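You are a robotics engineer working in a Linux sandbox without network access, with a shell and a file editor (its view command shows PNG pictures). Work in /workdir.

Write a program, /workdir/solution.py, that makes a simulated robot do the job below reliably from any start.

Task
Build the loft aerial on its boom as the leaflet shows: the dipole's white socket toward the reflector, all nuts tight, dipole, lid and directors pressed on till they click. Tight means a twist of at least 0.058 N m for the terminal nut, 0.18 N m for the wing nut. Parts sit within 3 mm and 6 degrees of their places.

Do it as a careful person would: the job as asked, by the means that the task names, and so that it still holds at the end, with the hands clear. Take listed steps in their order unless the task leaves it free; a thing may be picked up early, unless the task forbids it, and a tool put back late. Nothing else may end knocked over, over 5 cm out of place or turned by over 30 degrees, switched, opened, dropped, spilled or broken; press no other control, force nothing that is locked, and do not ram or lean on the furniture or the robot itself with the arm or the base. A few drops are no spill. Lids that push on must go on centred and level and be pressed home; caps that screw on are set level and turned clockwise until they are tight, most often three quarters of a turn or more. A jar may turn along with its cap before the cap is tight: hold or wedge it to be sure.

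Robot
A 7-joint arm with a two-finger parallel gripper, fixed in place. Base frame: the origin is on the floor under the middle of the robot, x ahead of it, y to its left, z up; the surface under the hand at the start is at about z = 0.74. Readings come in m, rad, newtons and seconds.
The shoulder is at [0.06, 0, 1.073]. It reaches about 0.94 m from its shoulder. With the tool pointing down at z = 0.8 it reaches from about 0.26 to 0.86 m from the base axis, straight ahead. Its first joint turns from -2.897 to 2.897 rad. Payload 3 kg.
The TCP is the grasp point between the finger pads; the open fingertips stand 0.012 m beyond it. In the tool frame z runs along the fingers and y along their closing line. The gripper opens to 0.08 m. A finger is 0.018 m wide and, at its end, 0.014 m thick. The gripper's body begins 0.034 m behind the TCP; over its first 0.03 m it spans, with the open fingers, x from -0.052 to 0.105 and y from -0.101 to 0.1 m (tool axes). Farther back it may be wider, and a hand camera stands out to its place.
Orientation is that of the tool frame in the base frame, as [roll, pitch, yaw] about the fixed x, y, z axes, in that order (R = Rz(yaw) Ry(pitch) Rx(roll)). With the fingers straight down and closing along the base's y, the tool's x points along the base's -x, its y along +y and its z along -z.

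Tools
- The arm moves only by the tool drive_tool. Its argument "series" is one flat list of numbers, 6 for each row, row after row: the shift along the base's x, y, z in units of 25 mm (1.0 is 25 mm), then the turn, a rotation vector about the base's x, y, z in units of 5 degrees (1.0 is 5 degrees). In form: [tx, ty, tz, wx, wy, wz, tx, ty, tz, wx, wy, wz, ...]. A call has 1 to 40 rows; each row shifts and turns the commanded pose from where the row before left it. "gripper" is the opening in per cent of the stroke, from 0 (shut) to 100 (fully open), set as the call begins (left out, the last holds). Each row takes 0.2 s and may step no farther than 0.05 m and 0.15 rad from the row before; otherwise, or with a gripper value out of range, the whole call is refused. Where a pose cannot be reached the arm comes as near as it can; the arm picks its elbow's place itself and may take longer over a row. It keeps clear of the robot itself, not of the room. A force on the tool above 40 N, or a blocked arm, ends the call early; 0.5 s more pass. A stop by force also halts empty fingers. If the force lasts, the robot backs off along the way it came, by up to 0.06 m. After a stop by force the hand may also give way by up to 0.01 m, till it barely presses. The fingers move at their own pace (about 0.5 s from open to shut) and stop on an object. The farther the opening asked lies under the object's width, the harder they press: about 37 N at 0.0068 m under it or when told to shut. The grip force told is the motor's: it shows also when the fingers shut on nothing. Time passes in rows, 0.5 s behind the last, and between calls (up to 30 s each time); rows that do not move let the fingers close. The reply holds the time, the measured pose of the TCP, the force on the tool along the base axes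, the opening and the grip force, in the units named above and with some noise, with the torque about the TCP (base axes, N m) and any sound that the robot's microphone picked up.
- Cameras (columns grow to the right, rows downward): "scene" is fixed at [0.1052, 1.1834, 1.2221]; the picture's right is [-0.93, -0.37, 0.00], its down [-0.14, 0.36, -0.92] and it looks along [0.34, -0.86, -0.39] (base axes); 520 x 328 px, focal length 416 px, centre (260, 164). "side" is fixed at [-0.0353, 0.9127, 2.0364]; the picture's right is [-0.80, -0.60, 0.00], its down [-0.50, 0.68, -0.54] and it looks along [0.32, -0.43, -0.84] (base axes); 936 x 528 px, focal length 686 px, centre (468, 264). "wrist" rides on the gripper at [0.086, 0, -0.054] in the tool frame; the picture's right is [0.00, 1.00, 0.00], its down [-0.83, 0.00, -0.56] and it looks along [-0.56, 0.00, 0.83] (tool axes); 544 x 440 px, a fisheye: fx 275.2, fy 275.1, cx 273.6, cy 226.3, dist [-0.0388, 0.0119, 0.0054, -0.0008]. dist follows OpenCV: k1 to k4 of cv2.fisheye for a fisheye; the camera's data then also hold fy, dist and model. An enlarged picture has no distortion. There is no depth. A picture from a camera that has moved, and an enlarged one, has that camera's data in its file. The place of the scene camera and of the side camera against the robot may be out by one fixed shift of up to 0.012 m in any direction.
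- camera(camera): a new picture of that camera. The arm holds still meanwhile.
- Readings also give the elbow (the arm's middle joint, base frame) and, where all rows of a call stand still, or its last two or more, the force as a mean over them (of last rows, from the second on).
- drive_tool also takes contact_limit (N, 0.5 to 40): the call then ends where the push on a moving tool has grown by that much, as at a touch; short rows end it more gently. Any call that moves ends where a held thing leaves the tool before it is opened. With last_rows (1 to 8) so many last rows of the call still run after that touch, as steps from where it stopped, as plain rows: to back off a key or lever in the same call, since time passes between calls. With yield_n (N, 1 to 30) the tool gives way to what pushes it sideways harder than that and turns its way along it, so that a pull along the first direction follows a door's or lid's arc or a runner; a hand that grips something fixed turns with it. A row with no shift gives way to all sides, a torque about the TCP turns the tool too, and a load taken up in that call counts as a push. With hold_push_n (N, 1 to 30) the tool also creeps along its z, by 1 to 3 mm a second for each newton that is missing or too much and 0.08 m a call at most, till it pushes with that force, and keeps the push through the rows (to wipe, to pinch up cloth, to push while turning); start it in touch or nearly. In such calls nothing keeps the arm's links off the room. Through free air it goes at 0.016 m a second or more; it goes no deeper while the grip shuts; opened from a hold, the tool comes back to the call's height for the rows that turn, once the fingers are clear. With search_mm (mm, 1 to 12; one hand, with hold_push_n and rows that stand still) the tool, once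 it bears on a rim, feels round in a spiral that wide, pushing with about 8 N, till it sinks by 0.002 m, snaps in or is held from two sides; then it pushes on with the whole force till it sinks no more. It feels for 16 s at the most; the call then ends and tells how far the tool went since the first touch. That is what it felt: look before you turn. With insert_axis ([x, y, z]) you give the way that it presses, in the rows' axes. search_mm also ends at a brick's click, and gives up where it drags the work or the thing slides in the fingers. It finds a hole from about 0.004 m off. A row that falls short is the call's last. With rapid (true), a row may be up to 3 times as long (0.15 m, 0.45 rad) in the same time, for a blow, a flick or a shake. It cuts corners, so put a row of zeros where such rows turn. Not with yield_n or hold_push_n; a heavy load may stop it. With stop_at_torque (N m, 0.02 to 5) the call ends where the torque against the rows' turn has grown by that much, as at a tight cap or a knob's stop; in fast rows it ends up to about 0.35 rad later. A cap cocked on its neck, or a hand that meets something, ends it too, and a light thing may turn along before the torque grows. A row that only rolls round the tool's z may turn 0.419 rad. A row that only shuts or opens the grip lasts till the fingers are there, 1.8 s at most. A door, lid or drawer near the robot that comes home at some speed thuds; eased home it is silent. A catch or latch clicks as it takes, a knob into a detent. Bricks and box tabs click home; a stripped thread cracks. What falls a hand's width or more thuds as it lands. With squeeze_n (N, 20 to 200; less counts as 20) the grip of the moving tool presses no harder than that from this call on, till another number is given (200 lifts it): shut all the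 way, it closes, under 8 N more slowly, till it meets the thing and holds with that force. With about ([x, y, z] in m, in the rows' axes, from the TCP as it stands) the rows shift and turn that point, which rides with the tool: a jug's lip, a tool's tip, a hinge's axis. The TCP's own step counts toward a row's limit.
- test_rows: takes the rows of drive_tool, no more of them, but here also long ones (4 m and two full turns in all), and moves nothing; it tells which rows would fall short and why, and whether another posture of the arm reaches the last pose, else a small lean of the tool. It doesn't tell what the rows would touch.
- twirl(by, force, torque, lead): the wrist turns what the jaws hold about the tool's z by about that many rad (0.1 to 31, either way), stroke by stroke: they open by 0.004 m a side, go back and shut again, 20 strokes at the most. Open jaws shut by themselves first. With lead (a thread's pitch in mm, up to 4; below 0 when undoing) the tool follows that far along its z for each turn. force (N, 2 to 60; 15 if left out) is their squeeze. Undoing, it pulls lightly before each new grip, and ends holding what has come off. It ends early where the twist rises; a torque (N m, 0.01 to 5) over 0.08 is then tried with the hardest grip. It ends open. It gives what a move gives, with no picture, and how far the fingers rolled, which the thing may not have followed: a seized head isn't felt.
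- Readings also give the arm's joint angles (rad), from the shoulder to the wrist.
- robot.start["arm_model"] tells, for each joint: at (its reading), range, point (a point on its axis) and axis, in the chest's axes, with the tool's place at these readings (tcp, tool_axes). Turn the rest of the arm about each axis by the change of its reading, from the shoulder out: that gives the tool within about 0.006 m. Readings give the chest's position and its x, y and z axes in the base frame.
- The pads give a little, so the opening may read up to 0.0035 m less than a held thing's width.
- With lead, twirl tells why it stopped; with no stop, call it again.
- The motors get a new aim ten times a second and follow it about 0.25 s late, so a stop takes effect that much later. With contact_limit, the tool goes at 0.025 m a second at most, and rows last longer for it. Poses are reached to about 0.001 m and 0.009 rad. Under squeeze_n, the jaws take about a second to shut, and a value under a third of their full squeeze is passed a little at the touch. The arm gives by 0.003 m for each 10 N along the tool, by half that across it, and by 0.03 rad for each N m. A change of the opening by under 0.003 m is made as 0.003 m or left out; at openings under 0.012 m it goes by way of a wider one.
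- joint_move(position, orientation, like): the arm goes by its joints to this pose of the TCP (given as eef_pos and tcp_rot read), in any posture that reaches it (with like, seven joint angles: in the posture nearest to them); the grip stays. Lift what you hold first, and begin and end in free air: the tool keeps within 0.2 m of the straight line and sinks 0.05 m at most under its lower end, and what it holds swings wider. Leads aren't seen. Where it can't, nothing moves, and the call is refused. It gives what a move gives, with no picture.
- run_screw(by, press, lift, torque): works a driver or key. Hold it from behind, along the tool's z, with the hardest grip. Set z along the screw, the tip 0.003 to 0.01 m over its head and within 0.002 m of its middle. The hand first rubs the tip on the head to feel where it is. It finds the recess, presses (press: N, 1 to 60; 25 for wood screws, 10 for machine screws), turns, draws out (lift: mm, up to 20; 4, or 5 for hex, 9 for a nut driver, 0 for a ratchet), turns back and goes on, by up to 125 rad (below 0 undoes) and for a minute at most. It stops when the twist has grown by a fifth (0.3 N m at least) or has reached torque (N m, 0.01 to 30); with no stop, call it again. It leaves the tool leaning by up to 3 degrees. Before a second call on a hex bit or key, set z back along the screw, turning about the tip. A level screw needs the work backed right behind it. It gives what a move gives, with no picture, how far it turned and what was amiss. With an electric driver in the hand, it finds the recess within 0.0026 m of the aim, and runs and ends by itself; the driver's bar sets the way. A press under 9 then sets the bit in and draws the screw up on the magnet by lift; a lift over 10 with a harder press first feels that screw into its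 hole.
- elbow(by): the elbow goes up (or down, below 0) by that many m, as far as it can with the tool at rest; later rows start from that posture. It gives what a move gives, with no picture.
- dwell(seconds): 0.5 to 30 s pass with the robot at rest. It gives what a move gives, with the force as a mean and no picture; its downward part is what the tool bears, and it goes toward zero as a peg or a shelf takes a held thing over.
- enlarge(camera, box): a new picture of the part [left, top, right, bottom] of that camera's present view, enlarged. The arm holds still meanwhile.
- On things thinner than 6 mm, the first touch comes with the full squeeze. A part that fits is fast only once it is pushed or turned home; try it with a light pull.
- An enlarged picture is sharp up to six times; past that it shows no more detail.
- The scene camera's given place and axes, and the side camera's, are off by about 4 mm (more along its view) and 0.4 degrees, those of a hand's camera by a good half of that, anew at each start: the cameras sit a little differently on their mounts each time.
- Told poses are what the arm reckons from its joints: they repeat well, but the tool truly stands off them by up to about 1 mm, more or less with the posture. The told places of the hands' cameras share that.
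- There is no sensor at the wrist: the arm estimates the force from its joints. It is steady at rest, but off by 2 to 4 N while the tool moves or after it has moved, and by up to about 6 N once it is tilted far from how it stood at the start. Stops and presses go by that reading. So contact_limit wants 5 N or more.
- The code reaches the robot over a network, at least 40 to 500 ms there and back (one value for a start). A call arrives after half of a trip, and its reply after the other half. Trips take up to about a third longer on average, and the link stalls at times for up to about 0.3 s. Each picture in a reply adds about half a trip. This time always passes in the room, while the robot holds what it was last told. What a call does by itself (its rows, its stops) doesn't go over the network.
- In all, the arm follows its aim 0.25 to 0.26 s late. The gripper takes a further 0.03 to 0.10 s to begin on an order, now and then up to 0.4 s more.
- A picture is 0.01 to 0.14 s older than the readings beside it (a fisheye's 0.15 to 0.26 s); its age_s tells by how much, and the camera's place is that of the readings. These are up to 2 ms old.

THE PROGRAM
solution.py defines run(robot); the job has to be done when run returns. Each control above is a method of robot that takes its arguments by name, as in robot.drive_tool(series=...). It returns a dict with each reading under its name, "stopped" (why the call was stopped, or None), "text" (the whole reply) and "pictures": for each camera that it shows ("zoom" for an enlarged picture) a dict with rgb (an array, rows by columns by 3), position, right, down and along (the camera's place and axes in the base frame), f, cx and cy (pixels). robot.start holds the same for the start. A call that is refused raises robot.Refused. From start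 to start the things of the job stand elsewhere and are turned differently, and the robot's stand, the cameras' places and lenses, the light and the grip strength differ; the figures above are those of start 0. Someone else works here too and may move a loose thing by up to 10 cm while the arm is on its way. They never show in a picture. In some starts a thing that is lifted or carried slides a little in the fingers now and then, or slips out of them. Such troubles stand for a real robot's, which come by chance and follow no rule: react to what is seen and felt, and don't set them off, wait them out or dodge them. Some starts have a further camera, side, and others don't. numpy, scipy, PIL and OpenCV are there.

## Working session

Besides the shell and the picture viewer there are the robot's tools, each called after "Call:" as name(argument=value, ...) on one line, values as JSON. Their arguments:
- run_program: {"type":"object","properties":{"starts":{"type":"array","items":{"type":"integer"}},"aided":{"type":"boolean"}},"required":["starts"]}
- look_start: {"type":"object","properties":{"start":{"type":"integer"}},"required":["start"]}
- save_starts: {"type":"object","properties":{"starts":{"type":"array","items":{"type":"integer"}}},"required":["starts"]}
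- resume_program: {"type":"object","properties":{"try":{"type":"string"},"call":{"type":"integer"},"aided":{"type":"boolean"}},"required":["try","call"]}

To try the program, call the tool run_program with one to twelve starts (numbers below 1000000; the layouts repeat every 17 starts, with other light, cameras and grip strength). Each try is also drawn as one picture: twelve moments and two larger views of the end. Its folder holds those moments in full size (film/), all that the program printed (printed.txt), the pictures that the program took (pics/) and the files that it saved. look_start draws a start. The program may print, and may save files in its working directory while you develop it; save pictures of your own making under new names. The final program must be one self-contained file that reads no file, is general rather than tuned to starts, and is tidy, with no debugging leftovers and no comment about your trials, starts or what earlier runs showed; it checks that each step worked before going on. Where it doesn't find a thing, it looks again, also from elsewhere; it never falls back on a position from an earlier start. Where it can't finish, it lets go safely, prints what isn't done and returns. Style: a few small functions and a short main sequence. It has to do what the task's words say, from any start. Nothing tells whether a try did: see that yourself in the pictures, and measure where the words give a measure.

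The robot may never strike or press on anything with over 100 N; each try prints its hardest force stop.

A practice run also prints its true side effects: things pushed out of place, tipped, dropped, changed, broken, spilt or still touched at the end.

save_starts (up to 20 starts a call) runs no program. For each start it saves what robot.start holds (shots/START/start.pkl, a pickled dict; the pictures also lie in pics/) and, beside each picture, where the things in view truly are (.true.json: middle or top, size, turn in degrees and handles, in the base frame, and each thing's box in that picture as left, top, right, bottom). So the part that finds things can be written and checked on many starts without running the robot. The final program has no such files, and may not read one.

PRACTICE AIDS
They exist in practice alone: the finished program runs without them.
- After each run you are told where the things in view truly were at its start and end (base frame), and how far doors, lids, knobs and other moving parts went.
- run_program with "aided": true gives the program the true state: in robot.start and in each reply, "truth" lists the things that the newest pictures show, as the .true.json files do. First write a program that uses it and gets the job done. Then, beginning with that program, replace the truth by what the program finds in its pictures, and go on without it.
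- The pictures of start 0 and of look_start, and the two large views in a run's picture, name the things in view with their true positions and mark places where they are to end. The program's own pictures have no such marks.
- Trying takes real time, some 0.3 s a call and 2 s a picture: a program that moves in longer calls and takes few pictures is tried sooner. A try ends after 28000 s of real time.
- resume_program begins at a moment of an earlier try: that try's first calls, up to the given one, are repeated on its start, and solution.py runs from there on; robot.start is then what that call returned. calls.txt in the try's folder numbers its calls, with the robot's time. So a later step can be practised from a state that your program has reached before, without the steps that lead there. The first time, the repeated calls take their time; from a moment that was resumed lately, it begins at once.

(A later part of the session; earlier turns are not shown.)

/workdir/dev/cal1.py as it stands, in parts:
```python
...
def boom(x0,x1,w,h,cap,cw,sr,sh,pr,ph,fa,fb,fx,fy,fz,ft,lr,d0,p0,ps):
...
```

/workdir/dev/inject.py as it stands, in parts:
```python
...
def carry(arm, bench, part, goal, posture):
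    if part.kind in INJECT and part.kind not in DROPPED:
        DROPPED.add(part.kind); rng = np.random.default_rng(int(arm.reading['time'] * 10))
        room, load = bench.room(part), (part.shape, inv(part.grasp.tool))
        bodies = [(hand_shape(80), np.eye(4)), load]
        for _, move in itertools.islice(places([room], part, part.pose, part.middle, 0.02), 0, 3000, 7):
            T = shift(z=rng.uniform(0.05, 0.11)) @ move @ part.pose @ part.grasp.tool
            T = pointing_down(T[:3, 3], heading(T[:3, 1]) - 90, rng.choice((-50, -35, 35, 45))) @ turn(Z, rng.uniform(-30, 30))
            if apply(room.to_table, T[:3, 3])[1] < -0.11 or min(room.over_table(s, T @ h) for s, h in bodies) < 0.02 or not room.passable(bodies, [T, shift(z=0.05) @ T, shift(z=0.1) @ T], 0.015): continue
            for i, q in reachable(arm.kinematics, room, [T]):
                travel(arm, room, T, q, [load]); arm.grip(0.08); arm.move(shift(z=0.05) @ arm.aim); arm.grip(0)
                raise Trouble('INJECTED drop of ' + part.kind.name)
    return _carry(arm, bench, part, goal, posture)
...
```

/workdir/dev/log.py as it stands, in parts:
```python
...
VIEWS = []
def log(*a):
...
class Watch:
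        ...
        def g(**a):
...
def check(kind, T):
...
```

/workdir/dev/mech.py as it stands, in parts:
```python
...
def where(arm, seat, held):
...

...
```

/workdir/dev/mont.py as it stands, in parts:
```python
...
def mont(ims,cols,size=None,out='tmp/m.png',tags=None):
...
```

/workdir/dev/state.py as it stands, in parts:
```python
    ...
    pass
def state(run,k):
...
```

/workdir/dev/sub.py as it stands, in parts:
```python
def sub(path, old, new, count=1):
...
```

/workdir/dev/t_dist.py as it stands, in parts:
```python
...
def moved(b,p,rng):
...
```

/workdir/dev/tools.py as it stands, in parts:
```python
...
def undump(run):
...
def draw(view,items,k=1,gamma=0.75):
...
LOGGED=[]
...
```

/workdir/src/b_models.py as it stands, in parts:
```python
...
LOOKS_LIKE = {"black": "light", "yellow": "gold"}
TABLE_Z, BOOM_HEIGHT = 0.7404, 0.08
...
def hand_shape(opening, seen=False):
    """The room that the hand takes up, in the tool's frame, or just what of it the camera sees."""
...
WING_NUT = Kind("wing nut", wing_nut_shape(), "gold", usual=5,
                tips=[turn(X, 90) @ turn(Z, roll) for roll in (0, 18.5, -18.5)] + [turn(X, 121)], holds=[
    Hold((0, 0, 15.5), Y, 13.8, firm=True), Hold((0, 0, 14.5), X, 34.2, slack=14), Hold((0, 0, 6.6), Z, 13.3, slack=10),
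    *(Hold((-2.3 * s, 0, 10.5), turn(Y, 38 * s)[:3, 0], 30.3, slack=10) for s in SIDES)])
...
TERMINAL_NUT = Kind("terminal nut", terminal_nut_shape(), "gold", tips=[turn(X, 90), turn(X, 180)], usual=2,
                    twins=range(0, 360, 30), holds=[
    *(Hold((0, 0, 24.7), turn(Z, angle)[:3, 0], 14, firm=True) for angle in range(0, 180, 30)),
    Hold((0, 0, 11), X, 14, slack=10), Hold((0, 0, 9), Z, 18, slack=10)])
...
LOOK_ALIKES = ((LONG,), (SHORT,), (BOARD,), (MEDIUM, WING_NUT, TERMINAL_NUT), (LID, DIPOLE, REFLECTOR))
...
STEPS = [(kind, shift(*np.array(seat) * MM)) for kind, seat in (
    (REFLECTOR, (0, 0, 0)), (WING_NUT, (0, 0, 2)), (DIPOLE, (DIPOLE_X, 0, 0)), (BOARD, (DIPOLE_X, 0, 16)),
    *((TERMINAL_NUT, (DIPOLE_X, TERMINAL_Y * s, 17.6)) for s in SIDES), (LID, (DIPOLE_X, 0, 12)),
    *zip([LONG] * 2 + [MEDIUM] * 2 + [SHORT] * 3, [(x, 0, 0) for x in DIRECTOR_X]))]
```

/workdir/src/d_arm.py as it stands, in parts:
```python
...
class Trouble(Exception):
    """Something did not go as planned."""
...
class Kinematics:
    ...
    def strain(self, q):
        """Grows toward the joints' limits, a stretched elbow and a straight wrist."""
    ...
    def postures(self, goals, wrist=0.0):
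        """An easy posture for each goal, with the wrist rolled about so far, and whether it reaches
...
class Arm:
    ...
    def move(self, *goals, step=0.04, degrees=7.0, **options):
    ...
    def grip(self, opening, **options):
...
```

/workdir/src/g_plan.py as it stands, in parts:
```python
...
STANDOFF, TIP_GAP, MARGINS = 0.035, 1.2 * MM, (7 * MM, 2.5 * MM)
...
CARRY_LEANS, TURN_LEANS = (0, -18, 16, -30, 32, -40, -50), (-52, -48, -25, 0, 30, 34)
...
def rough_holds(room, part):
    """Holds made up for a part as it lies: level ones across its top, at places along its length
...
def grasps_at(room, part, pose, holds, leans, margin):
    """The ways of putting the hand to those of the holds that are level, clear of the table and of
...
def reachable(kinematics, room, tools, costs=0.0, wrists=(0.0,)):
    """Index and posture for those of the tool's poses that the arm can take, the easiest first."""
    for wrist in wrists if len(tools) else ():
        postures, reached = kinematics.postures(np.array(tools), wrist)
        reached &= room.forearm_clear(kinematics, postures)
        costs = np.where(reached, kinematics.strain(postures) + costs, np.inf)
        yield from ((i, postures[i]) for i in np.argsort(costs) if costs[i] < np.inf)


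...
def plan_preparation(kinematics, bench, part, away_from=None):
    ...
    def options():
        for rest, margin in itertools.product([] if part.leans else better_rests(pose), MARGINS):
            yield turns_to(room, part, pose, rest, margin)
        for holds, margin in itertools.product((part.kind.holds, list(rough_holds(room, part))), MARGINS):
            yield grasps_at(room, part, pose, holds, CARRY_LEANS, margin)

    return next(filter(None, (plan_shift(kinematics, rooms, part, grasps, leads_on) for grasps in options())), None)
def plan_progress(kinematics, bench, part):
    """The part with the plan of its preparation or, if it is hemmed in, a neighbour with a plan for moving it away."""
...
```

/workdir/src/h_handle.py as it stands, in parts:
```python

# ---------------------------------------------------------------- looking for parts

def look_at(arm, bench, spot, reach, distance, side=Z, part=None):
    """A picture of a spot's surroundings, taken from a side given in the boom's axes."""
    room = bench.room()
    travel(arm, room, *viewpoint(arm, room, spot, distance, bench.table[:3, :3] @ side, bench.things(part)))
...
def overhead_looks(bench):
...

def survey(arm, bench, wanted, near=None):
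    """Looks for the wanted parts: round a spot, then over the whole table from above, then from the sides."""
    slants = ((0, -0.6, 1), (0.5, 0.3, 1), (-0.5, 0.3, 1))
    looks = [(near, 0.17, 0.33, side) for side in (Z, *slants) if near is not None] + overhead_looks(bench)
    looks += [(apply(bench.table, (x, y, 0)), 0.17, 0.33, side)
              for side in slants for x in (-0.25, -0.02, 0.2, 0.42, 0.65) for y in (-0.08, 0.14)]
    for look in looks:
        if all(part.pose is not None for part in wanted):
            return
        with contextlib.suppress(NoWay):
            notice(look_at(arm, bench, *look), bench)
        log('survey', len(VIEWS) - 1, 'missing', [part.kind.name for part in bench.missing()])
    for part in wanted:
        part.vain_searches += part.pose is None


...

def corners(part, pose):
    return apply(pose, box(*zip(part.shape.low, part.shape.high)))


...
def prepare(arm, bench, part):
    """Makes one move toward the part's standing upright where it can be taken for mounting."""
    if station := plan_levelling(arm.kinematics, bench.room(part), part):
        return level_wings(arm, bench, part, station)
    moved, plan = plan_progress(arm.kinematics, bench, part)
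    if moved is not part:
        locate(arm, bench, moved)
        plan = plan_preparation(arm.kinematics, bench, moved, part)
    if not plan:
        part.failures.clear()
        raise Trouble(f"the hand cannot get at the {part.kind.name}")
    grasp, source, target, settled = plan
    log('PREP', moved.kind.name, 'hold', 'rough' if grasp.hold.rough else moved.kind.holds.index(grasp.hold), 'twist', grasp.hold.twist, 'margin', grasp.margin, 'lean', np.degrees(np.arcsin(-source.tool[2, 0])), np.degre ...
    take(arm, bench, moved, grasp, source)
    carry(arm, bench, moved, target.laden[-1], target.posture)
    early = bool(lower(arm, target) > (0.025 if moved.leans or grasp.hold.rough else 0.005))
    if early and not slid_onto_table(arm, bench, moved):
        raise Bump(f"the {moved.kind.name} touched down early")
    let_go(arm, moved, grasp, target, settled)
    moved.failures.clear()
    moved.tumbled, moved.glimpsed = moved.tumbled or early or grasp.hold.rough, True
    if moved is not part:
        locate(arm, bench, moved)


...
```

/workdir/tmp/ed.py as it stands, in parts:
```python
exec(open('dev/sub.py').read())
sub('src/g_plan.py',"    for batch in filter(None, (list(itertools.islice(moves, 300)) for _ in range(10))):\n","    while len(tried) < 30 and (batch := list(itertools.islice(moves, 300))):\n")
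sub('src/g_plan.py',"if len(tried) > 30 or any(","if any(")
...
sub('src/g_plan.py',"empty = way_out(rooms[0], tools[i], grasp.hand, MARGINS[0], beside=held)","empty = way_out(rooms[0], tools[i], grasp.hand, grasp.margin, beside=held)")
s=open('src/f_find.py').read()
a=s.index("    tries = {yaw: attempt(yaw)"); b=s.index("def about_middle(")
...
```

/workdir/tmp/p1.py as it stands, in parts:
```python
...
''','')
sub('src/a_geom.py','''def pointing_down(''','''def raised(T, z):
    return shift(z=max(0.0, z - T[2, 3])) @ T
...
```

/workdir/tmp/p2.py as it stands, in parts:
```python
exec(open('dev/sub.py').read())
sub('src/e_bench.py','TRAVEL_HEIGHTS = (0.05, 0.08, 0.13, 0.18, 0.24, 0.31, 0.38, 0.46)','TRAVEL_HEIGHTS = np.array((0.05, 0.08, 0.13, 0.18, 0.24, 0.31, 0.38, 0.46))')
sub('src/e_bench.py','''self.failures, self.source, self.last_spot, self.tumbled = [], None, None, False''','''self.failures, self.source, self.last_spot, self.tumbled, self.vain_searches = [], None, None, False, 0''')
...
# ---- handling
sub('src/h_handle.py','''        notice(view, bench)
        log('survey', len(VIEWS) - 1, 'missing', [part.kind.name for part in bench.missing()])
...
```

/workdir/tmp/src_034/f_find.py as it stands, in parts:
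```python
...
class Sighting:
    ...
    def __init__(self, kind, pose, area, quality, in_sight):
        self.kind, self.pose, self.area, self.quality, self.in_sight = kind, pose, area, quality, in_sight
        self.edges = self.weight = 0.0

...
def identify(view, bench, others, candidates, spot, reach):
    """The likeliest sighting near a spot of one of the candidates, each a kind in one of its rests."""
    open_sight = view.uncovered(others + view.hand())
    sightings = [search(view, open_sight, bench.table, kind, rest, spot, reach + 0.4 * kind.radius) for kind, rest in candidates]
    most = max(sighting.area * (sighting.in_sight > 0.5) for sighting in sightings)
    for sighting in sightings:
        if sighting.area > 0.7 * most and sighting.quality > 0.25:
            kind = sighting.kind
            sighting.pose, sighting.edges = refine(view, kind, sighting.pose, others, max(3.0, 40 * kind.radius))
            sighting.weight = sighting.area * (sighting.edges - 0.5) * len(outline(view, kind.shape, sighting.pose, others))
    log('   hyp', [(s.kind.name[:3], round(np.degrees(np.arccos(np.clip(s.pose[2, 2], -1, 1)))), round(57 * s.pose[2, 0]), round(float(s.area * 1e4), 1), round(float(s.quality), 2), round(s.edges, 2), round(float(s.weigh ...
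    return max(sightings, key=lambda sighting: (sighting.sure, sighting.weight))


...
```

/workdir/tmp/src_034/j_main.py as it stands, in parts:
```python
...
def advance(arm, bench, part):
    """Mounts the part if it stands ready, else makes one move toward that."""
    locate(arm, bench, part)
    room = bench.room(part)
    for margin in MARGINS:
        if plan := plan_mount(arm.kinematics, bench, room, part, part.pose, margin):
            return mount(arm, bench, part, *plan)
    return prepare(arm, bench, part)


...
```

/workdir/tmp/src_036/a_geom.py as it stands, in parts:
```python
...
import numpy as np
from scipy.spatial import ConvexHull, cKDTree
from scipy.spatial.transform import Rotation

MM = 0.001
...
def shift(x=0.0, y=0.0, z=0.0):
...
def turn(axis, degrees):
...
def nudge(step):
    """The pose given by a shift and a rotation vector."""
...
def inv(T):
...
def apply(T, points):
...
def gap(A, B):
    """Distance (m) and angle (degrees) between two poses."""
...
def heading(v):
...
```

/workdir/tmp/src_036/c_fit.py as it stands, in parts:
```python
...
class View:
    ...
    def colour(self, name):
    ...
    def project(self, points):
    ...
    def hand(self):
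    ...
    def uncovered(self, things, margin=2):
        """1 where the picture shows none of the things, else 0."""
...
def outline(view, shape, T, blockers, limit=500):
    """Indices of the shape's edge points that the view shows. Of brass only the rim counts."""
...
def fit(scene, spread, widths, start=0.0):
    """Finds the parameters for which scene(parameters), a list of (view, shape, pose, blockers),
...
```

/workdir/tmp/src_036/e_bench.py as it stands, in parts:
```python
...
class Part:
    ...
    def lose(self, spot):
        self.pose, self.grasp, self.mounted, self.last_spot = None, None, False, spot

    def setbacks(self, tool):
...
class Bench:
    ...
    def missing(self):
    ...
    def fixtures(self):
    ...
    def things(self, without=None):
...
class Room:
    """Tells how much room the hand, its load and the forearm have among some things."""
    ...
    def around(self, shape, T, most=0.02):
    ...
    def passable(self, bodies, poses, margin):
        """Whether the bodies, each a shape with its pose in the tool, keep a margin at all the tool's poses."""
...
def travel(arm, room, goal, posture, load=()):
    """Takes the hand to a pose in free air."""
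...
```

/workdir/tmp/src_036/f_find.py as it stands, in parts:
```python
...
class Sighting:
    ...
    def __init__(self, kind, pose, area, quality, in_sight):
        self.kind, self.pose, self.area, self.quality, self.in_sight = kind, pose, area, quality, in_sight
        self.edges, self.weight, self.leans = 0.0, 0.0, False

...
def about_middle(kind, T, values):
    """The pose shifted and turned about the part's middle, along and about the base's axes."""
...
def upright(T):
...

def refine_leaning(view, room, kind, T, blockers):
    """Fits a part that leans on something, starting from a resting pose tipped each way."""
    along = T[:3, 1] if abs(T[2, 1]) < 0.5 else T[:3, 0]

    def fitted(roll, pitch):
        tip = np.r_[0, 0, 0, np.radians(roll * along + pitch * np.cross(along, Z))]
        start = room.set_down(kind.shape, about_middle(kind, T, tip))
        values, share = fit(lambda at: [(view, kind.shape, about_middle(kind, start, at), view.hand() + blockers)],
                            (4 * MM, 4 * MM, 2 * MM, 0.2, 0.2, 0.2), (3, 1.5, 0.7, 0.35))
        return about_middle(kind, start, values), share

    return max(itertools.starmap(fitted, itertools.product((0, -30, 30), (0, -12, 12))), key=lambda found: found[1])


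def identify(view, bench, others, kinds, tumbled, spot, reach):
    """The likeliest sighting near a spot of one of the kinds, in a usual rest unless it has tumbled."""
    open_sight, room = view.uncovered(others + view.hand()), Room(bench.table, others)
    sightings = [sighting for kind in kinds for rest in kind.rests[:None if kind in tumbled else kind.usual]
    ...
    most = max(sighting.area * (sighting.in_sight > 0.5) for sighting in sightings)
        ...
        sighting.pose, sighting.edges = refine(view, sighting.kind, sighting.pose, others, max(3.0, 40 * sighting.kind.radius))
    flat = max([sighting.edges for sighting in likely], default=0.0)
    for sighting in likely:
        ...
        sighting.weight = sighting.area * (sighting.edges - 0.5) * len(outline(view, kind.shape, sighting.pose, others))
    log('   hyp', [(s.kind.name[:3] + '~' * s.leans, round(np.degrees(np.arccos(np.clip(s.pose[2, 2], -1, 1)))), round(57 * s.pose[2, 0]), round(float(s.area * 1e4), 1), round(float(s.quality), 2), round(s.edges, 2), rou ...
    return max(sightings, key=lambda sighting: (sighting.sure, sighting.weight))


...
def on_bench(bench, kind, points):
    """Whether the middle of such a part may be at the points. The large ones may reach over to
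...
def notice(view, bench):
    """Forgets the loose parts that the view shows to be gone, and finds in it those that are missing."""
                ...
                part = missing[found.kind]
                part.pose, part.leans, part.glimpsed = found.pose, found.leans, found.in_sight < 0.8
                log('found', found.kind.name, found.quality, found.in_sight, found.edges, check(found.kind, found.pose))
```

```bash
cd /workdir && cat > tmp/e.py <<'E'
exec(open('dev/sub.py').read())
sub('src/g_plan.py','''        costs = np.where(reached, kinematics.strain(postures) + costs, np.inf)
        yield from ((i, postures[i]) for i in np.argsort(costs) if costs[i] < np.inf)''','''        totals = np.where(reached, kinematics.strain(postures) + costs, np.inf)
        yield from ((i, postures[i]) for i in np.argsort(totals) if totals[i] < np.inf)''')
E
python3 tmp/e.py
(OMP_NUM_THREADS=1 timeout 560 python3 dev/t_under.py "range(102)" "[1,4]" tmp/u0.pkl bare > tmp/p0.txt 2>&1 &  OMP_NUM_THREADS=1 timeout 560 python3 dev/t_under.py "range(34)" "[2,3,6,7,10,13]" tmp/u1.pkl bare > tmp/p1.txt 2>&1; wait); cat tmp/p0.txt tmp/p1.txt; python3 dev/t_why.py tmp/u0.pkl tmp/u1.pkl | cut -c1-200
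```

```text
2 1 wing nut [0.079 0.025] z [ 0.47 -0.72 -0.52] y [ 0.28 -0.43  0.86] r 0.65
9 1 wing nut [0.33  0.033] z [-0.66 -0.55 -0.52] y [-0.4  -0.33  0.86] r 0.56
13 1 wing nut [0.413 0.025] z [ 0.85  0.06 -0.52] y [0.51 0.04 0.86] r 0.74
13 4 terminal nut [-0.054  0.036] z [-0.66  0.76  0.  ] y [ 0. -0.  1.] r 0.85
17 1 wing nut [-0.003  0.005] z [0.74 0.68 0.  ] y [-0.21  0.23  0.95] r 0.63
30 4 terminal nut [0.139 0.007] z [1. 0. 0.] y [-0. -0.  1.] r 0.76
41 1 wing nut [ 0.409 -0.012] z [-0.06  0.85 -0.52] y [-0.04  0.51  0.86] r 0.61
51 1 wing nut [ 0.084 -0.02 ] z [ 0.99 -0.17  0.  ] y [-0.05 -0.31  0.95] r 0.56
68 1 wing nut [0.409 0.014] z [-0.71  0.7   0.  ] y [0.22 0.23 0.95] r 0.43
72 4 terminal nut [ 0.329 -0.015] z [-0.44  0.9   0.  ] y [ 0. -0.  1.] r 0.55
73 1 wing nut [ 0.082 -0.019] z [-0.08 -0.85 -0.52] y [-0.05 -0.51  0.86] r 0.61
73 4 terminal nut [0.406 0.018] z [ 0.48 -0.88  0.  ] y [-0.  0.  1.] r 0.6
81 4 terminal nut [ 0.33  -0.007] z [0. 0. 1.] y [0.06 1.   0.  ] r 0.71
90 1 wing nut [0.309 0.001] z [0.49 0.87 0.  ] y [-0.28  0.16  0.95] r 0.56
[((1, False), 9), ((1, True), 93), ((4, False), 5), ((4, True), 97)] 93
19 6 lid [0.146 0.009] z [0. 0. 1.] y [ 0.97 -0.23  0.  ] r 0.6
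24 13 blue director [ 0.286 -0.005] z [0. 0. 1.] y [ 0.98 -0.21  0.  ] r 0.56
30 7 red director [ 0.135 -0.002] z [ 0.11 -0.99  0.  ] y [0.99 0.11 0.  ] r 0.76
[((2, True), 34), ((3, True), 34), ((6, False), 1), ((6, True), 33), ((7, False), 1), ((7, True), 33), ((10, True), 34), ((13, False), 1), ((13, True), 33)] 137
2 1 [0.079 0.025] grasps 278 best clear 2.3 clear 0 ik 0 reach 0 empty 0 laden 0 []
9 1 [0.33  0.033] grasps 278 best clear 6.8 clear 3 ik 3 reach 0 empty 0 laden 0 [(-90, -40), (-75, -40)]
13 1 [0.413 0.025] grasps 278 best clear 7.6 clear 5 ik 0 reach 0 empty 0 laden 0 [(-120, -40), (-105, -50), (-105, -40)]
13 4 [-0.054  0.036] grasps 292 best clear 20.0 clear 66 ik 0 reach 0 empty 0 laden 0 [(-105, -50), (-105, -40), (-90, -50), (-90, -40), (-90, -30), (-90, -18), (-75, -50), (-75, -40)]
17 1 [-0.003  0.005] grasps 262 best clear 1.4 clear 0 ik 0 reach 0 empty 0 laden 0 []
30 4 [0.139 0.007] grasps 292 best clear 14.2 clear 8 ik 0 reach 0 empty 0 laden 0 [(-90, -50), (-90, -40)]
41 1 [ 0.409 -0.012] grasps 278 best clear 2.9 clear 1 ik 1 reach 1 empty 0 laden 0 [(120, -50)]
51 1 [ 0.084 -0.02 ] grasps 256 best clear 2.2 clear 0 ik 0 reach 0 empty 0 laden 0 []
68 1 [0.409 0.014] grasps 260 best clear 2.7 clear 1 ik 1 reach 1 empty 0 laden 0 [(-120, -50)]
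72 4 [ 0.329 -0.015] grasps 292 best clear 1.9 clear 0 ik 0 reach 0 empty 0 laden 0 []
73 1 [ 0.082 -0.019] grasps 278 best clear 1.8 clear 0 ik 0 reach 0 empty 0 laden 0 []
73 4 [0.406 0.018] grasps 292 best clear 2.0 clear 0 ik 0 reach 0 empty 0 laden 0 []
81 4 [ 0.33  -0.007] grasps 362 best clear 0.9 clear 0 ik 0 reach 0 empty 0 laden 0 []
90 1 [0.309 0.001] grasps 257 best clear 2.4 clear 0 ik 0 reach 0 empty 0 laden 0 []
19 6 [0.146 0.009] grasps 324 best clear 0.8 clear 0 ik 0 reach 0 empty 0 laden 0 []
24 13 [ 0.286 -0.005] grasps 603 best clear 7.2 clear 1 ik 0 reach 0 empty 0 laden 0 [(78, -50)]
30 7 [ 0.135 -0.002] grasps 736 best clear 2.4 clear 0 ik 0 reach 0 empty 0 laden 0 []
```

```bash
cd /workdir && cat > tmp/e.py <<'E'
exec(open('dev/sub.py').read())
sub('src/g_plan.py','''        for holds, margin in itertools.product((part.kind.holds, list(rough_holds(room, part))), MARGINS):
            yield grasps_at(room, part, pose, holds, CARRY_LEANS, margin)
''','''        for margin in MARGINS:
            yield grasps_at(room, part, pose, part.kind.holds, CARRY_LEANS, margin)
        for margin in (*MARGINS, MM):
            yield grasps_at(room, part, pose, rough_holds(room, part), CARRY_LEANS, margin)
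''')
s=open('src/f_find.py').read()
a=s.index('def refine_leaning('); b=s.index('def identify(')
s=s[:a]+s[b:]
s+='''

# ---------------------------------------------------------------- finding a part that lies on or against other things

def colour_volume(views, kind, others, corner, cell, size):
    """For each cell of a block of space, how far the views agree (-1 to 1) that it holds something
    of a kind's colour, or a tube."""
    grid = corner + cell * np.moveaxis(np.indices(size), 0, -1).reshape(size[0], -1, 3)
    total = 0.0
    for view in views:
        evidence = np.dstack([2 * view.colour(name) - 1 for name in (kind.colour, "light")])
        evidence *= view.uncovered(others + view.hand())[..., None]
        total += cv2.remap(evidence, view.project(grid).astype(np.float32), None, cv2.INTER_LINEAR)
    return gaussian_filter(total.reshape(*size, 2) / len(views), (0.7, 0.7, 0.7, 0))


def guess_poses(views, kind, others, spot, reach=0.2, cell=0.003):
    """Poses, unlike each other, in which a part would fill the cells of its colour round a spot."""
    corner, size = np.r_[spot[:2] - reach, TABLE_Z - cell], (int(2 * reach / cell),) * 2 + (70,)
    volume, rng = colour_volume(views, kind, others, corner, cell, size), np.random.default_rng(0)
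    looks = np.array([{**LOOKS_LIKE, "mirror": "light"}.get(colour, colour) for colour in kind.shape.edge_colours])
    index = rng.permutation(np.flatnonzero(np.isin(looks, (kind.colour, "tube"))))[:80]
    points, layers = kind.shape.points[index] - kind.middle, np.int32(looks[index] == "tube")

    def score(turns, middles):
        cells = (points @ turns.as_matrix().transpose(0, 2, 1) + (middles - corner)[:, None]) / cell + 0.5
        i, j, k = np.moveaxis(np.clip(cells.astype(int), 0, np.array(size) - 1), -1, 0)
        return np.where(k > 0, volume[i, j, k, layers], -1).mean(1)

    filled = corner + cell * np.argwhere(volume[..., 0] >= 0.6 * volume[..., 0].max())
    if volume[..., 0].max() < 0.25:
        return []
    turns = Rotation.random(40000, random_state=0)
    middles = rng.choice(filled, len(turns)) - turns.apply(rng.choice(points[layers == 0], len(turns)))
    best = np.argsort(-score(turns, middles))[:150]
    for spread in np.geomspace(1, 0.15, 14):
        copies, steps = np.repeat(best, 30), spread * rng.normal(size=(30 * len(best), 6))
        steps[::30] = 0
        turns = turns[copies] * Rotation.from_rotvec(steps[:, 3:] * np.minimum(0.6, 0.02 / np.ptp(points, axis=0)[[1, 0, 1]]))
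        middles = middles[copies] + 0.006 * steps[:, :3]
        scores = score(turns, middles)
        best = scores.reshape(-1, 30).argmax(1) + 30 * np.arange(len(best))
    poses = []
    for i in best[np.argsort(-scores[best])]:
        T = nudge(np.r_[middles[i], turns[i].as_rotvec()]) @ shift(*-kind.middle)
        if all(distance > 0.015 or angle > 25 for other in poses for twin in kind.twins for distance, angle in [gap(T, other @ twin)]):
            poses.append(T)
    return poses[:8]


def find_in_space(views, kind, others, spot):
    """The pose near a spot, whichever way up and at whatever height, that best fits a part's edges
    to several views, and the share of the edges that was found."""
    def fitted(T):
        values, share = fit(lambda at: [(view, kind.shape, about_middle(kind, T, at), view.hand() + others) for view in views],
                            (4 * MM,) * 3 + (0.2,) * 3, (3, 1.5, 0.7, 0.35))
        return about_middle(kind, T, values), share

    return max(map(fitted, guess_poses(views, kind, others, spot)), key=lambda found: found[1], default=(None, 0.0))
'''
open('src/f_find.py','w').write(s)
sub('src/a_geom.py','from scipy.spatial import ConvexHull, cKDTree\n','from scipy.ndimage import gaussian_filter\nfrom scipy.spatial import ConvexHull, cKDTree\n')
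s=open('src/f_find.py').read()
a=s.index('    flat = max([sighting.edges'); b=s.index("    log('   hyp'")
s=s[:a]+'''        seen_edges = len(outline(view, sighting.kind.shape, sighting.pose, others))
        sighting.weight = sighting.area * (sighting.edges - 0.5) * seen_edges
'''+s[b:]
s=s.replace("open_sight, room = view.uncovered(others + view.hand()), Room(bench.table, others)","open_sight = view.uncovered(others + view.hand())")
s=s.replace("s.kind.name[:3] + '~' * s.leans","s.kind.name[:3]").replace("self.edges, self.weight, self.leans = 0.0, 0.0, False","self.edges = self.weight = 0.0")
s=s.replace("part.pose, part.leans, part.glimpsed = found.pose, found.leans, found.in_sight < 0.8","part.pose, part.glimpsed = found.pose, found.in_sight < 0.8")
open('src/f_find.py','w').write(s)
E
python3 tmp/e.py; cat > tmp/a.py <<'E'
exec(open('/workdir/dev/state.py').read())
ims=[]
for run,k,j,vs,spot in (('037_start246',9,9,(105,106,107,108),(0.42,0.47,0.74)),('037_start246',9,9,(101,102,103),(0.42,0.47,0.74)),('037_start251',1,7,(29,30,31,32),(0.64,0.34,0.74))):
    kin,b,S=state(run,k); V=undump(run)['views']; views=[V[i] for i in vs]; p=b.parts[j]
    others=b.things(p) if '246' in run else b.fixtures()
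    if '246' in run: others=[t for t in others]
    t=time.time(); G=guess_poses(views,p.kind,others,np.array(spot)); t1=time.time()-t
    print([ (apply(T,p.kind.middle).round(3).tolist(),round(np.degrees(np.arccos(T[2,2])))) for T in G])
    T,sh=find_in_space(views,p.kind,others,np.array(spot)); print(run,apply(T,p.kind.middle),np.degrees(np.arccos(T[2,2])),sh,t1,time.time()-t-t1)
    ims+=[draw(v,[(p.shape,T,[])]) for v in views[:2]]
mont(ims,3,520)
E
python3 tmp/a.py
```

```text
[([0.431, 0.469, 0.777], 35), ([0.424, 0.372, 0.797], 44), ([0.427, 0.37, 0.805], 98), ([0.433, 0.471, 0.791], 145), ([0.431, 0.469, 0.776], 165), ([0.435, 0.468, 0.787], 134), ([0.434, 0.464, 0.786], 103), ([0.432, 0.463, 0.78], 81)]
037_start246 [0.4298 0.467  0.7783] 33.77032811064298 0.881578947368421 0.8830351829528809 1.238111972808838
[([0.381, 0.412, 0.955], 92), ([0.374, 0.411, 0.952], 158), ([0.373, 0.443, 0.824], 136), ([0.378, 0.439, 0.815], 67), ([0.368, 0.443, 0.818], 102), ([0.296, 0.397, 0.91], 41), ([0.373, 0.428, 0.981], 56), ([0.334, 0.439, 0.986], 126)]
037_start246 [0.3807 0.4123 0.9563] 90.23809659745213 0.5625 1.31019926071167 1.5590870380401611
[([0.655, 0.347, 0.781], 31), ([0.646, 0.347, 0.797], 155), ([0.653, 0.347, 0.776], 171), ([0.652, 0.34, 0.787], 94), ([0.647, 0.351, 0.78], 40), ([0.648, 0.34, 0.792], 127), ([0.653, 0.355, 0.778], 89), ([0.653, 0.34, 0.781], 53)]
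037_start251 [0.6526 0.3464 0.7816] 30.652090145905113 0.8283582089552238 0.9397337436676025 1.1351141929626465
```

View /workdir/tmp/m.png

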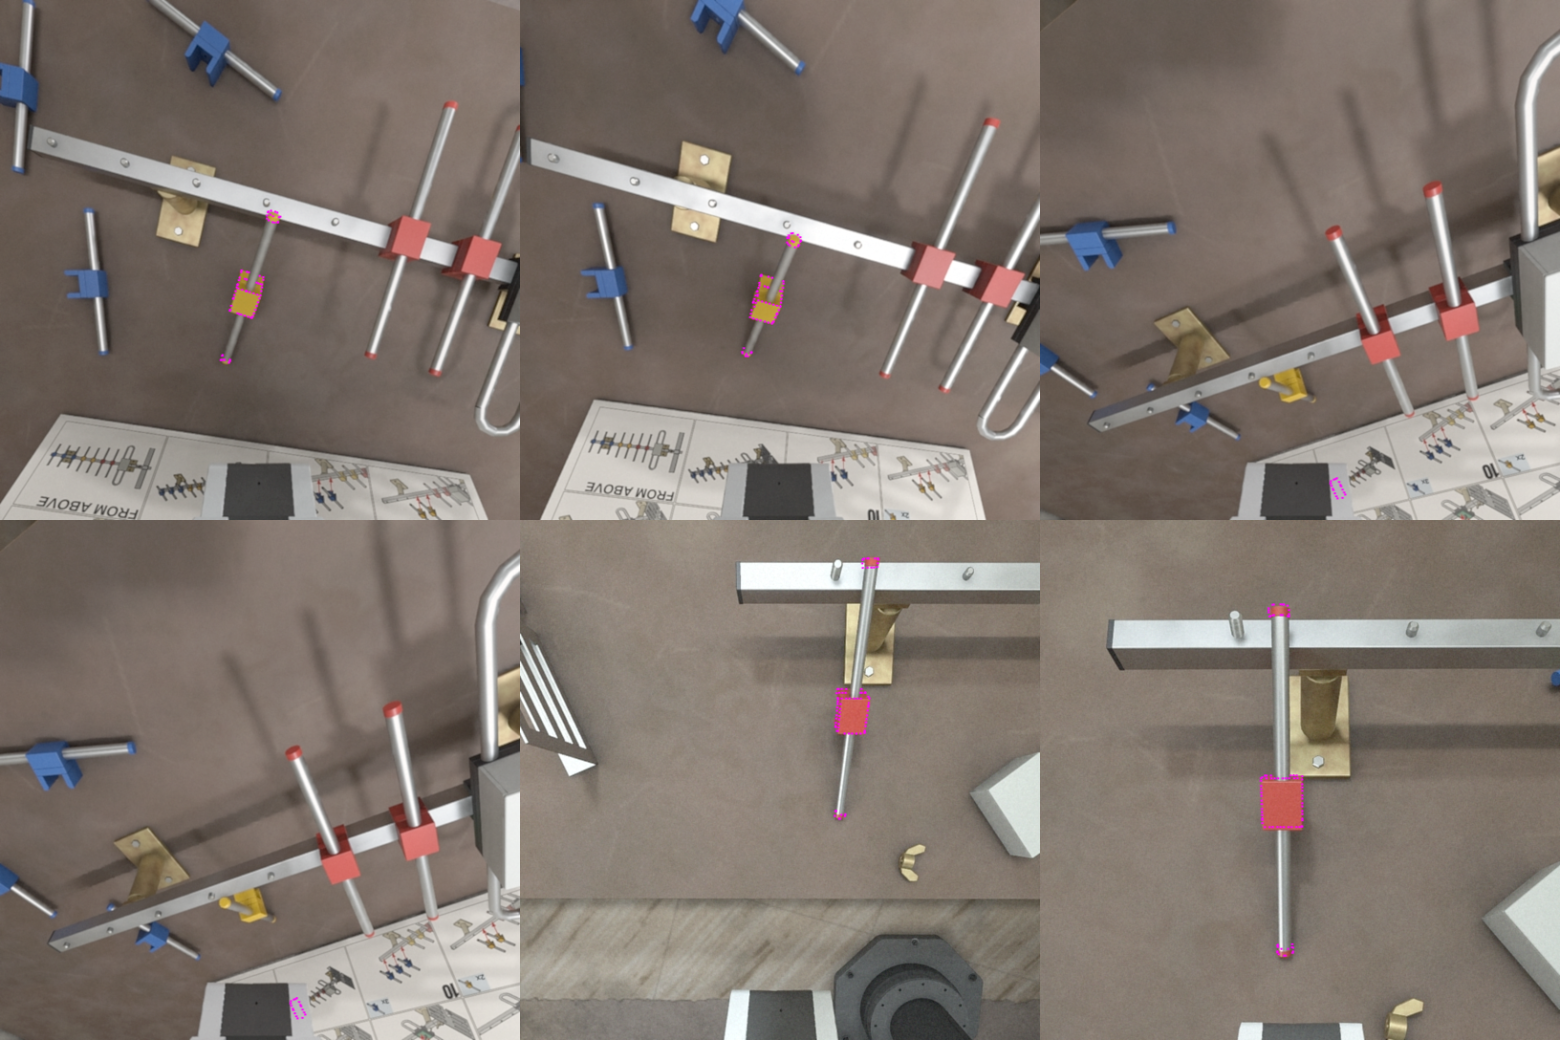

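```bash
cd /workdir && cat > tmp/e.py <<'E'
exec(open('dev/sub.py').read())
sub('src/f_find.py','''        evidence = np.dstack([2 * view.colour(name) - 1 for name in (kind.colour, "light")])
        evidence *= view.uncovered(others + view.hand())[..., None]
        total += cv2.remap(evidence, view.project(grid).astype(np.float32), None, cv2.INTER_LINEAR)
    return gaussian_filter(total.reshape(*size, 2) / len(views), (0.7, 0.7, 0.7, 0))
''','''        evidence = np.dstack([2 * view.colour(name) - 0.8 for name in (kind.colour, "light")])
        evidence *= view.uncovered(others + view.hand())[..., None]
        total += cv2.remap(evidence, view.project(grid).astype(np.float32), None, cv2.INTER_LINEAR) - 0.2
    return gaussian_filter(total.reshape(*size, 2) / len(views), (0.7, 0.7, 0.7, 0))
''')
sub('src/f_find.py','''(int(2 * reach / cell),) * 2 + (70,)''','''(int(2 * reach / cell),) * 2 + (int(0.18 / cell),)''')
sub('src/f_find.py','''    filled = corner + cell * np.argwhere(volume[..., 0] >= 0.6 * volume[..., 0].max())
    if volume[..., 0].max() < 0.25:
        return []
    turns = Rotation.random(40000, random_state=0)
''','''    filled = corner + cell * np.argwhere(volume[..., 0] >= volume[..., 0].max() - 0.35)
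    turns = Rotation.random(40000, random_state=0)
''')
s=open('src/f_find.py').read()
a=s.index('def find_in_space(')
s=s[:a]+'''def find_in_space(views, bench, part, spot):
    """Gives the part the pose near a spot that best fits its edges to several views, whichever way
    up and on whatever it lies, if there is a good one."""
    kind, others, room, most = part.kind, bench.things(part), bench.room(part), 0.0
    for guess in guess_poses(views, kind, others, spot):
        values, share = fit(lambda at: [(view, kind.shape, about_middle(kind, guess, at), view.hand() + others) for view in views],
                            (4 * MM,) * 3 + (0.2,) * 3, (3, 1.5, 0.7, 0.35))
        pose = about_middle(kind, guess, values)
        over_table = room.over_table(kind.shape, pose)
        weight = (share - 0.6) * sum(len(outline(view, kind.shape, pose, view.hand() + others)) for view in views)
        log('   space', kind.name, round(share, 2), round(weight), round(over_table * 1000, 1), round(room.around(kind.shape, pose) * 1000, 1), check(kind, pose))
        borne = abs(min(over_table, room.around(kind.shape, pose))) < 5 * MM
        if weight > most and borne and on_bench(bench, kind, apply(pose, kind.middle)):
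            off_rest = min(np.abs(np.abs(pose[2, :3]) - np.abs(rest[2, :3])).max() for rest in kind.rests)
            part.pose, part.leans, most = pose, bool(over_table > 2.5 * MM or off_rest > 0.07), weight
'''
open('src/f_find.py','w').write(s)
s=open('src/h_handle.py').read()
a=s.index('def survey('); b=s.index('def corners(')
s=s[:a]+'''def look_all_round(arm, bench, part, spot):
    """Looks for a part that may lie on or against other things, from all sides of a spot."""
    views = []
    for side in (Z, *SLANTS):
        with contextlib.suppress(NoWay):
            views.append(look_at(arm, bench, np.r_[spot[:2], bench.boom[2, 3]], 0.17, 0.3, side, part))
    if len(views) > 1:
        find_in_space(views, bench, part, spot)
    log('ROUND', len(VIEWS) - 1, part.kind.name, 'LEANS' * part.leans, part.pose is not None and check(part.kind, part.pose))


def survey(arm, bench, wanted, near=None):
    """Looks for the wanted parts: round a spot, over the whole table from above, up on the boom,
    and over the whole table from the sides."""
    def scan(looks):
        for look in looks:
            if any(part.pose is None for part in wanted):
                with contextlib.suppress(NoWay):
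                    notice(look_at(arm, bench, *look), bench)
                log('survey', len(VIEWS) - 1, 'missing', [part.kind.name for part in bench.missing()])

    spots = [] if near is None else [near]
    scan([(spot, 0.17, 0.33, side) for spot in spots for side in (Z, *SLANTS)] + overhead_looks(bench))
    for part, spot in itertools.product(wanted, spots + [apply(bench.boom, (x, 0, 0)) for x in (0.06, 0.33)]):
        if part.pose is None and part.tumbled:
            look_all_round(arm, bench, part, spot)
    scan((apply(bench.table, (x, y, 0)), 0.17, 0.33, side)
         for side in SLANTS for x in (-0.25, -0.02, 0.2, 0.42, 0.65) for y in (-0.08, 0.14))
    for part in wanted:
        part.vain_searches += part.pose is None


def locate(arm, bench, part):
    """Measures a loose part from close by, and looks for it if it is not where it was."""
    kind, alike = part.kind, next(kinds for kinds in LOOK_ALIKES if part.kind in kinds)
    for side in (Z, *SLANTS, Z)[part.tumbled or kind is WING_NUT:]:
        if part.pose is None:
            survey(arm, bench, [part], part.last_spot)
        if part.pose is None:
            break
        if part.leans:
            return
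        view = look_at(arm, bench, part.middle, kind.radius + 0.03, 0.17 + kind.radius, side, part)
        found = identify(view, bench, bench.things(part), alike, [kind] if part.tumbled else [], part.middle, 0.02)
        log('locate', len(VIEWS) - 1, kind.name, 'as', found.kind.name, found.sure, 'q', found.quality, 'sight', found.in_sight, 'edges', found.edges, 'moved', np.linalg.norm(apply(found.pose, found.kind.middle) - part.middle) * 1000, 'up', found.pose[2, 2], check(found.kind, found.pose))
        as_before = found.edges > 0.7 and gap(found.pose, part.pose)[0] < 6 * MM
        good = found.kind is kind and (found.sure or as_before)
        if part.tumbled and not (good and found.edges > 0.75):
            look_all_round(arm, bench, part, part.middle)
        if part.leans:
            return
        if good:
            part.pose, part.glimpsed, part.tumbled = found.pose, False, part.tumbled and not upright(found.pose)
            return
        part.lose(part.middle)
        part.tumbled = True
        notice(view, bench)
    raise Trouble(f"the {kind.name} was not found")


'''+s[b:]
s=s.replace('''# ---------------------------------------------------------------- looking for parts
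''','''# ---------------------------------------------------------------- looking for parts

SLANTS = ((0, -0.5, 1), (0.45, 0.3, 1), (-0.45, 0.3, 1))

''')
s=s.replace("    moved.tumbled, moved.glimpsed = moved.tumbled or early or grasp.hold.rough, True\n","    moved.tumbled, moved.leans, moved.glimpsed = moved.tumbled or early or grasp.hold.rough, False, True\n")
open('src/h_handle.py','w').write(s)
sub('src/e_bench.py',"        self.pose, self.grasp, self.mounted, self.last_spot = None, None, False, spot\n","        self.pose, self.grasp, self.mounted, self.leans, self.last_spot = None, None, False, False, spot\n")
E
python3 tmp/e.py; cat > dev/inject2.py <<'E'
# practice only: lets each part fall once, over the boom
_carry, DROPPED, _do2 = carry, set(), do_step
def carry(arm, bench, part, goal, posture):
    k = bench.parts.index(part)
    if k in INJECT and k not in DROPPED and sum(p.mounted for p in bench.parts) >= min(k, AFTER):
        DROPPED.add(k); rng = np.random.default_rng(int(arm.reading['time'] * 10))
        room, load = bench.room(part), (part.shape, inv(part.grasp.tool))
        bodies = [(hand_shape(80), np.eye(4)), load]
        for _ in range(300):
            spot = apply(bench.boom, (min(0.42, STEPS[k][1][0, 3] + rng.uniform(-0.12, 0.08)), rng.uniform(-0.3, 0.6) * part.kind.radius, rng.uniform(0.035, 0.09)))
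            T = turn(Z, rng.uniform(0, 360) if rng.random() < 0.4 else heading(bench.boom[:3, 0]) - heading(np.cross(part.pose[:3, 1], Z)) + rng.normal(0, 20) + rng.choice((0, 180))) @ part.pose
            T = shift(*(spot - apply(T, part.kind.middle))) @ T @ part.grasp.tool
            if not room.passable(bodies, [T, shift(z=0.05) @ T, shift(z=0.1) @ T], 0.012): continue
            for i, q in reachable(arm.kinematics, room, [T]):
                travel(arm, room, T, q, [load]); arm.grip(0.08); arm.move(shift(z=0.05) @ arm.aim); arm.grip(0)
                raise Trouble('INJECTED drop of ' + part.kind.name)
    return _carry(arm, bench, part, goal, posture)
INJECT, AFTER = (0, 2, 3, 6, 7, 8, 9, 10, 11, 12), 0
def do_step(arm, bench, part):
    if part.kind not in (TERMINAL_NUT, WING_NUT): _do2(arm, bench, part)
E
dev/build.sh dev/log.py dev/main.py dev/inject2.py; cat > tmp/a.py <<'E'
exec(open('/workdir/dev/state.py').read())
for run,k,j,vs,spot in (('037_start246',9,9,(105,106,107,108),(0.42,0.47,0.74)),('037_start246',9,9,(101,102,103),(0.42,0.47,0.74)),('037_start251',1,7,(29,30,31,32),(0.64,0.34,0.74))):
    kin,b,S=state(run,k); V=undump(run)['views']; views=[V[i] for i in vs]; p=b.parts[j]
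    if '251' in run: b.parts[0].pose=shift(z=3)
    p.pose=None; LOGGED.clear(); t=time.time(); find_in_space(views,b,p,np.array(spot)); print([l[2:6] for l in LOGGED], p.leans, p.pose is not None and p.middle, time.time()-t)
    if p.pose is not None:
        t=time.time(); q,r=plan_progress(kin,b,p); g=r[0]; print(q.kind.name, g.hold.rough, g.hold.point, g.hold.twist, g.margin, np.degrees(np.arcsin([-r[1].tool[2,0],-r[2].tool[2,0]])), r[3][2], time.time()-t)
E
python3 tmp/a.py
```

```text
2021 solution.py
[(0.88, 84, np.float64(-0.1), np.float64(0.8)), (0.56, -12, np.float64(-0.6), np.float64(-2.0)), (0.86, 80, np.float64(0.1), np.float64(0.9)), (0.54, -20, np.float64(-1.6), np.float64(1.9)), (0.35, -96, np.float64(1.8), np.float64(-0.3)), (0.52, -28, np.float64(0.6), np.float64(-0.4)), (0.47, -50, np.float64(-0.1), np.float64(0.4)), (0.5, -22, np.float64(-3.2), np.float64(4.6))] True [0.4298 0.467  0.7783] 1.4465947151184082
yellow director False [ 0.     -0.042   0.0108] 0.0 0.007 [ 16. -19.] [-0.0733 -0.0296  0.9969  0.7536] 0.246626615524292
[(0.52, -19, np.float64(-1.3), np.float64(-0.4)), (0.48, -24, np.float64(-5.0), np.float64(7.3)), (0.33, -55, np.float64(-4.9), np.float64(20.0)), (0.51, -16, np.float64(15.5), np.float64(4.9)), (0.4, -42, np.float64(16.5), np.float64(20.0)), (0.42, -33, np.float64(-20.1), np.float64(1.0)), (0.47, -23, np.float64(-10.1), np.float64(-1.5)), (0.35, -50, np.float64(1.6), np.float64(20.0))] False False 0.9908010959625244
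[(0.82, 86, np.float64(2.2), np.float64(0.3)), (0.5, -48, np.float64(-0.3), np.float64(-2.3)), (0.44, -79, np.float64(-0.3), np.float64(-2.4)), (0.43, -77, np.float64(2.6), np.float64(-0.5)), (0.5, -39, np.float64(-4.8), np.float64(4.3)), (0.37, -113, np.float64(0.4), np.float64(-1.0)), (0.69, 36, np.float64(2.8), np.float64(-2.2)), (0.41, -89, np.float64(-1.6), np.float64(-2.4))] True [0.6524 0.3464 0.7815] 1.133258581161499
red director False [0.    0.    0.013] 0.0 0.007 [  0. -30.] [ 0.0078 -0.0042  1.      0.7527] 0.17080307006835938
```

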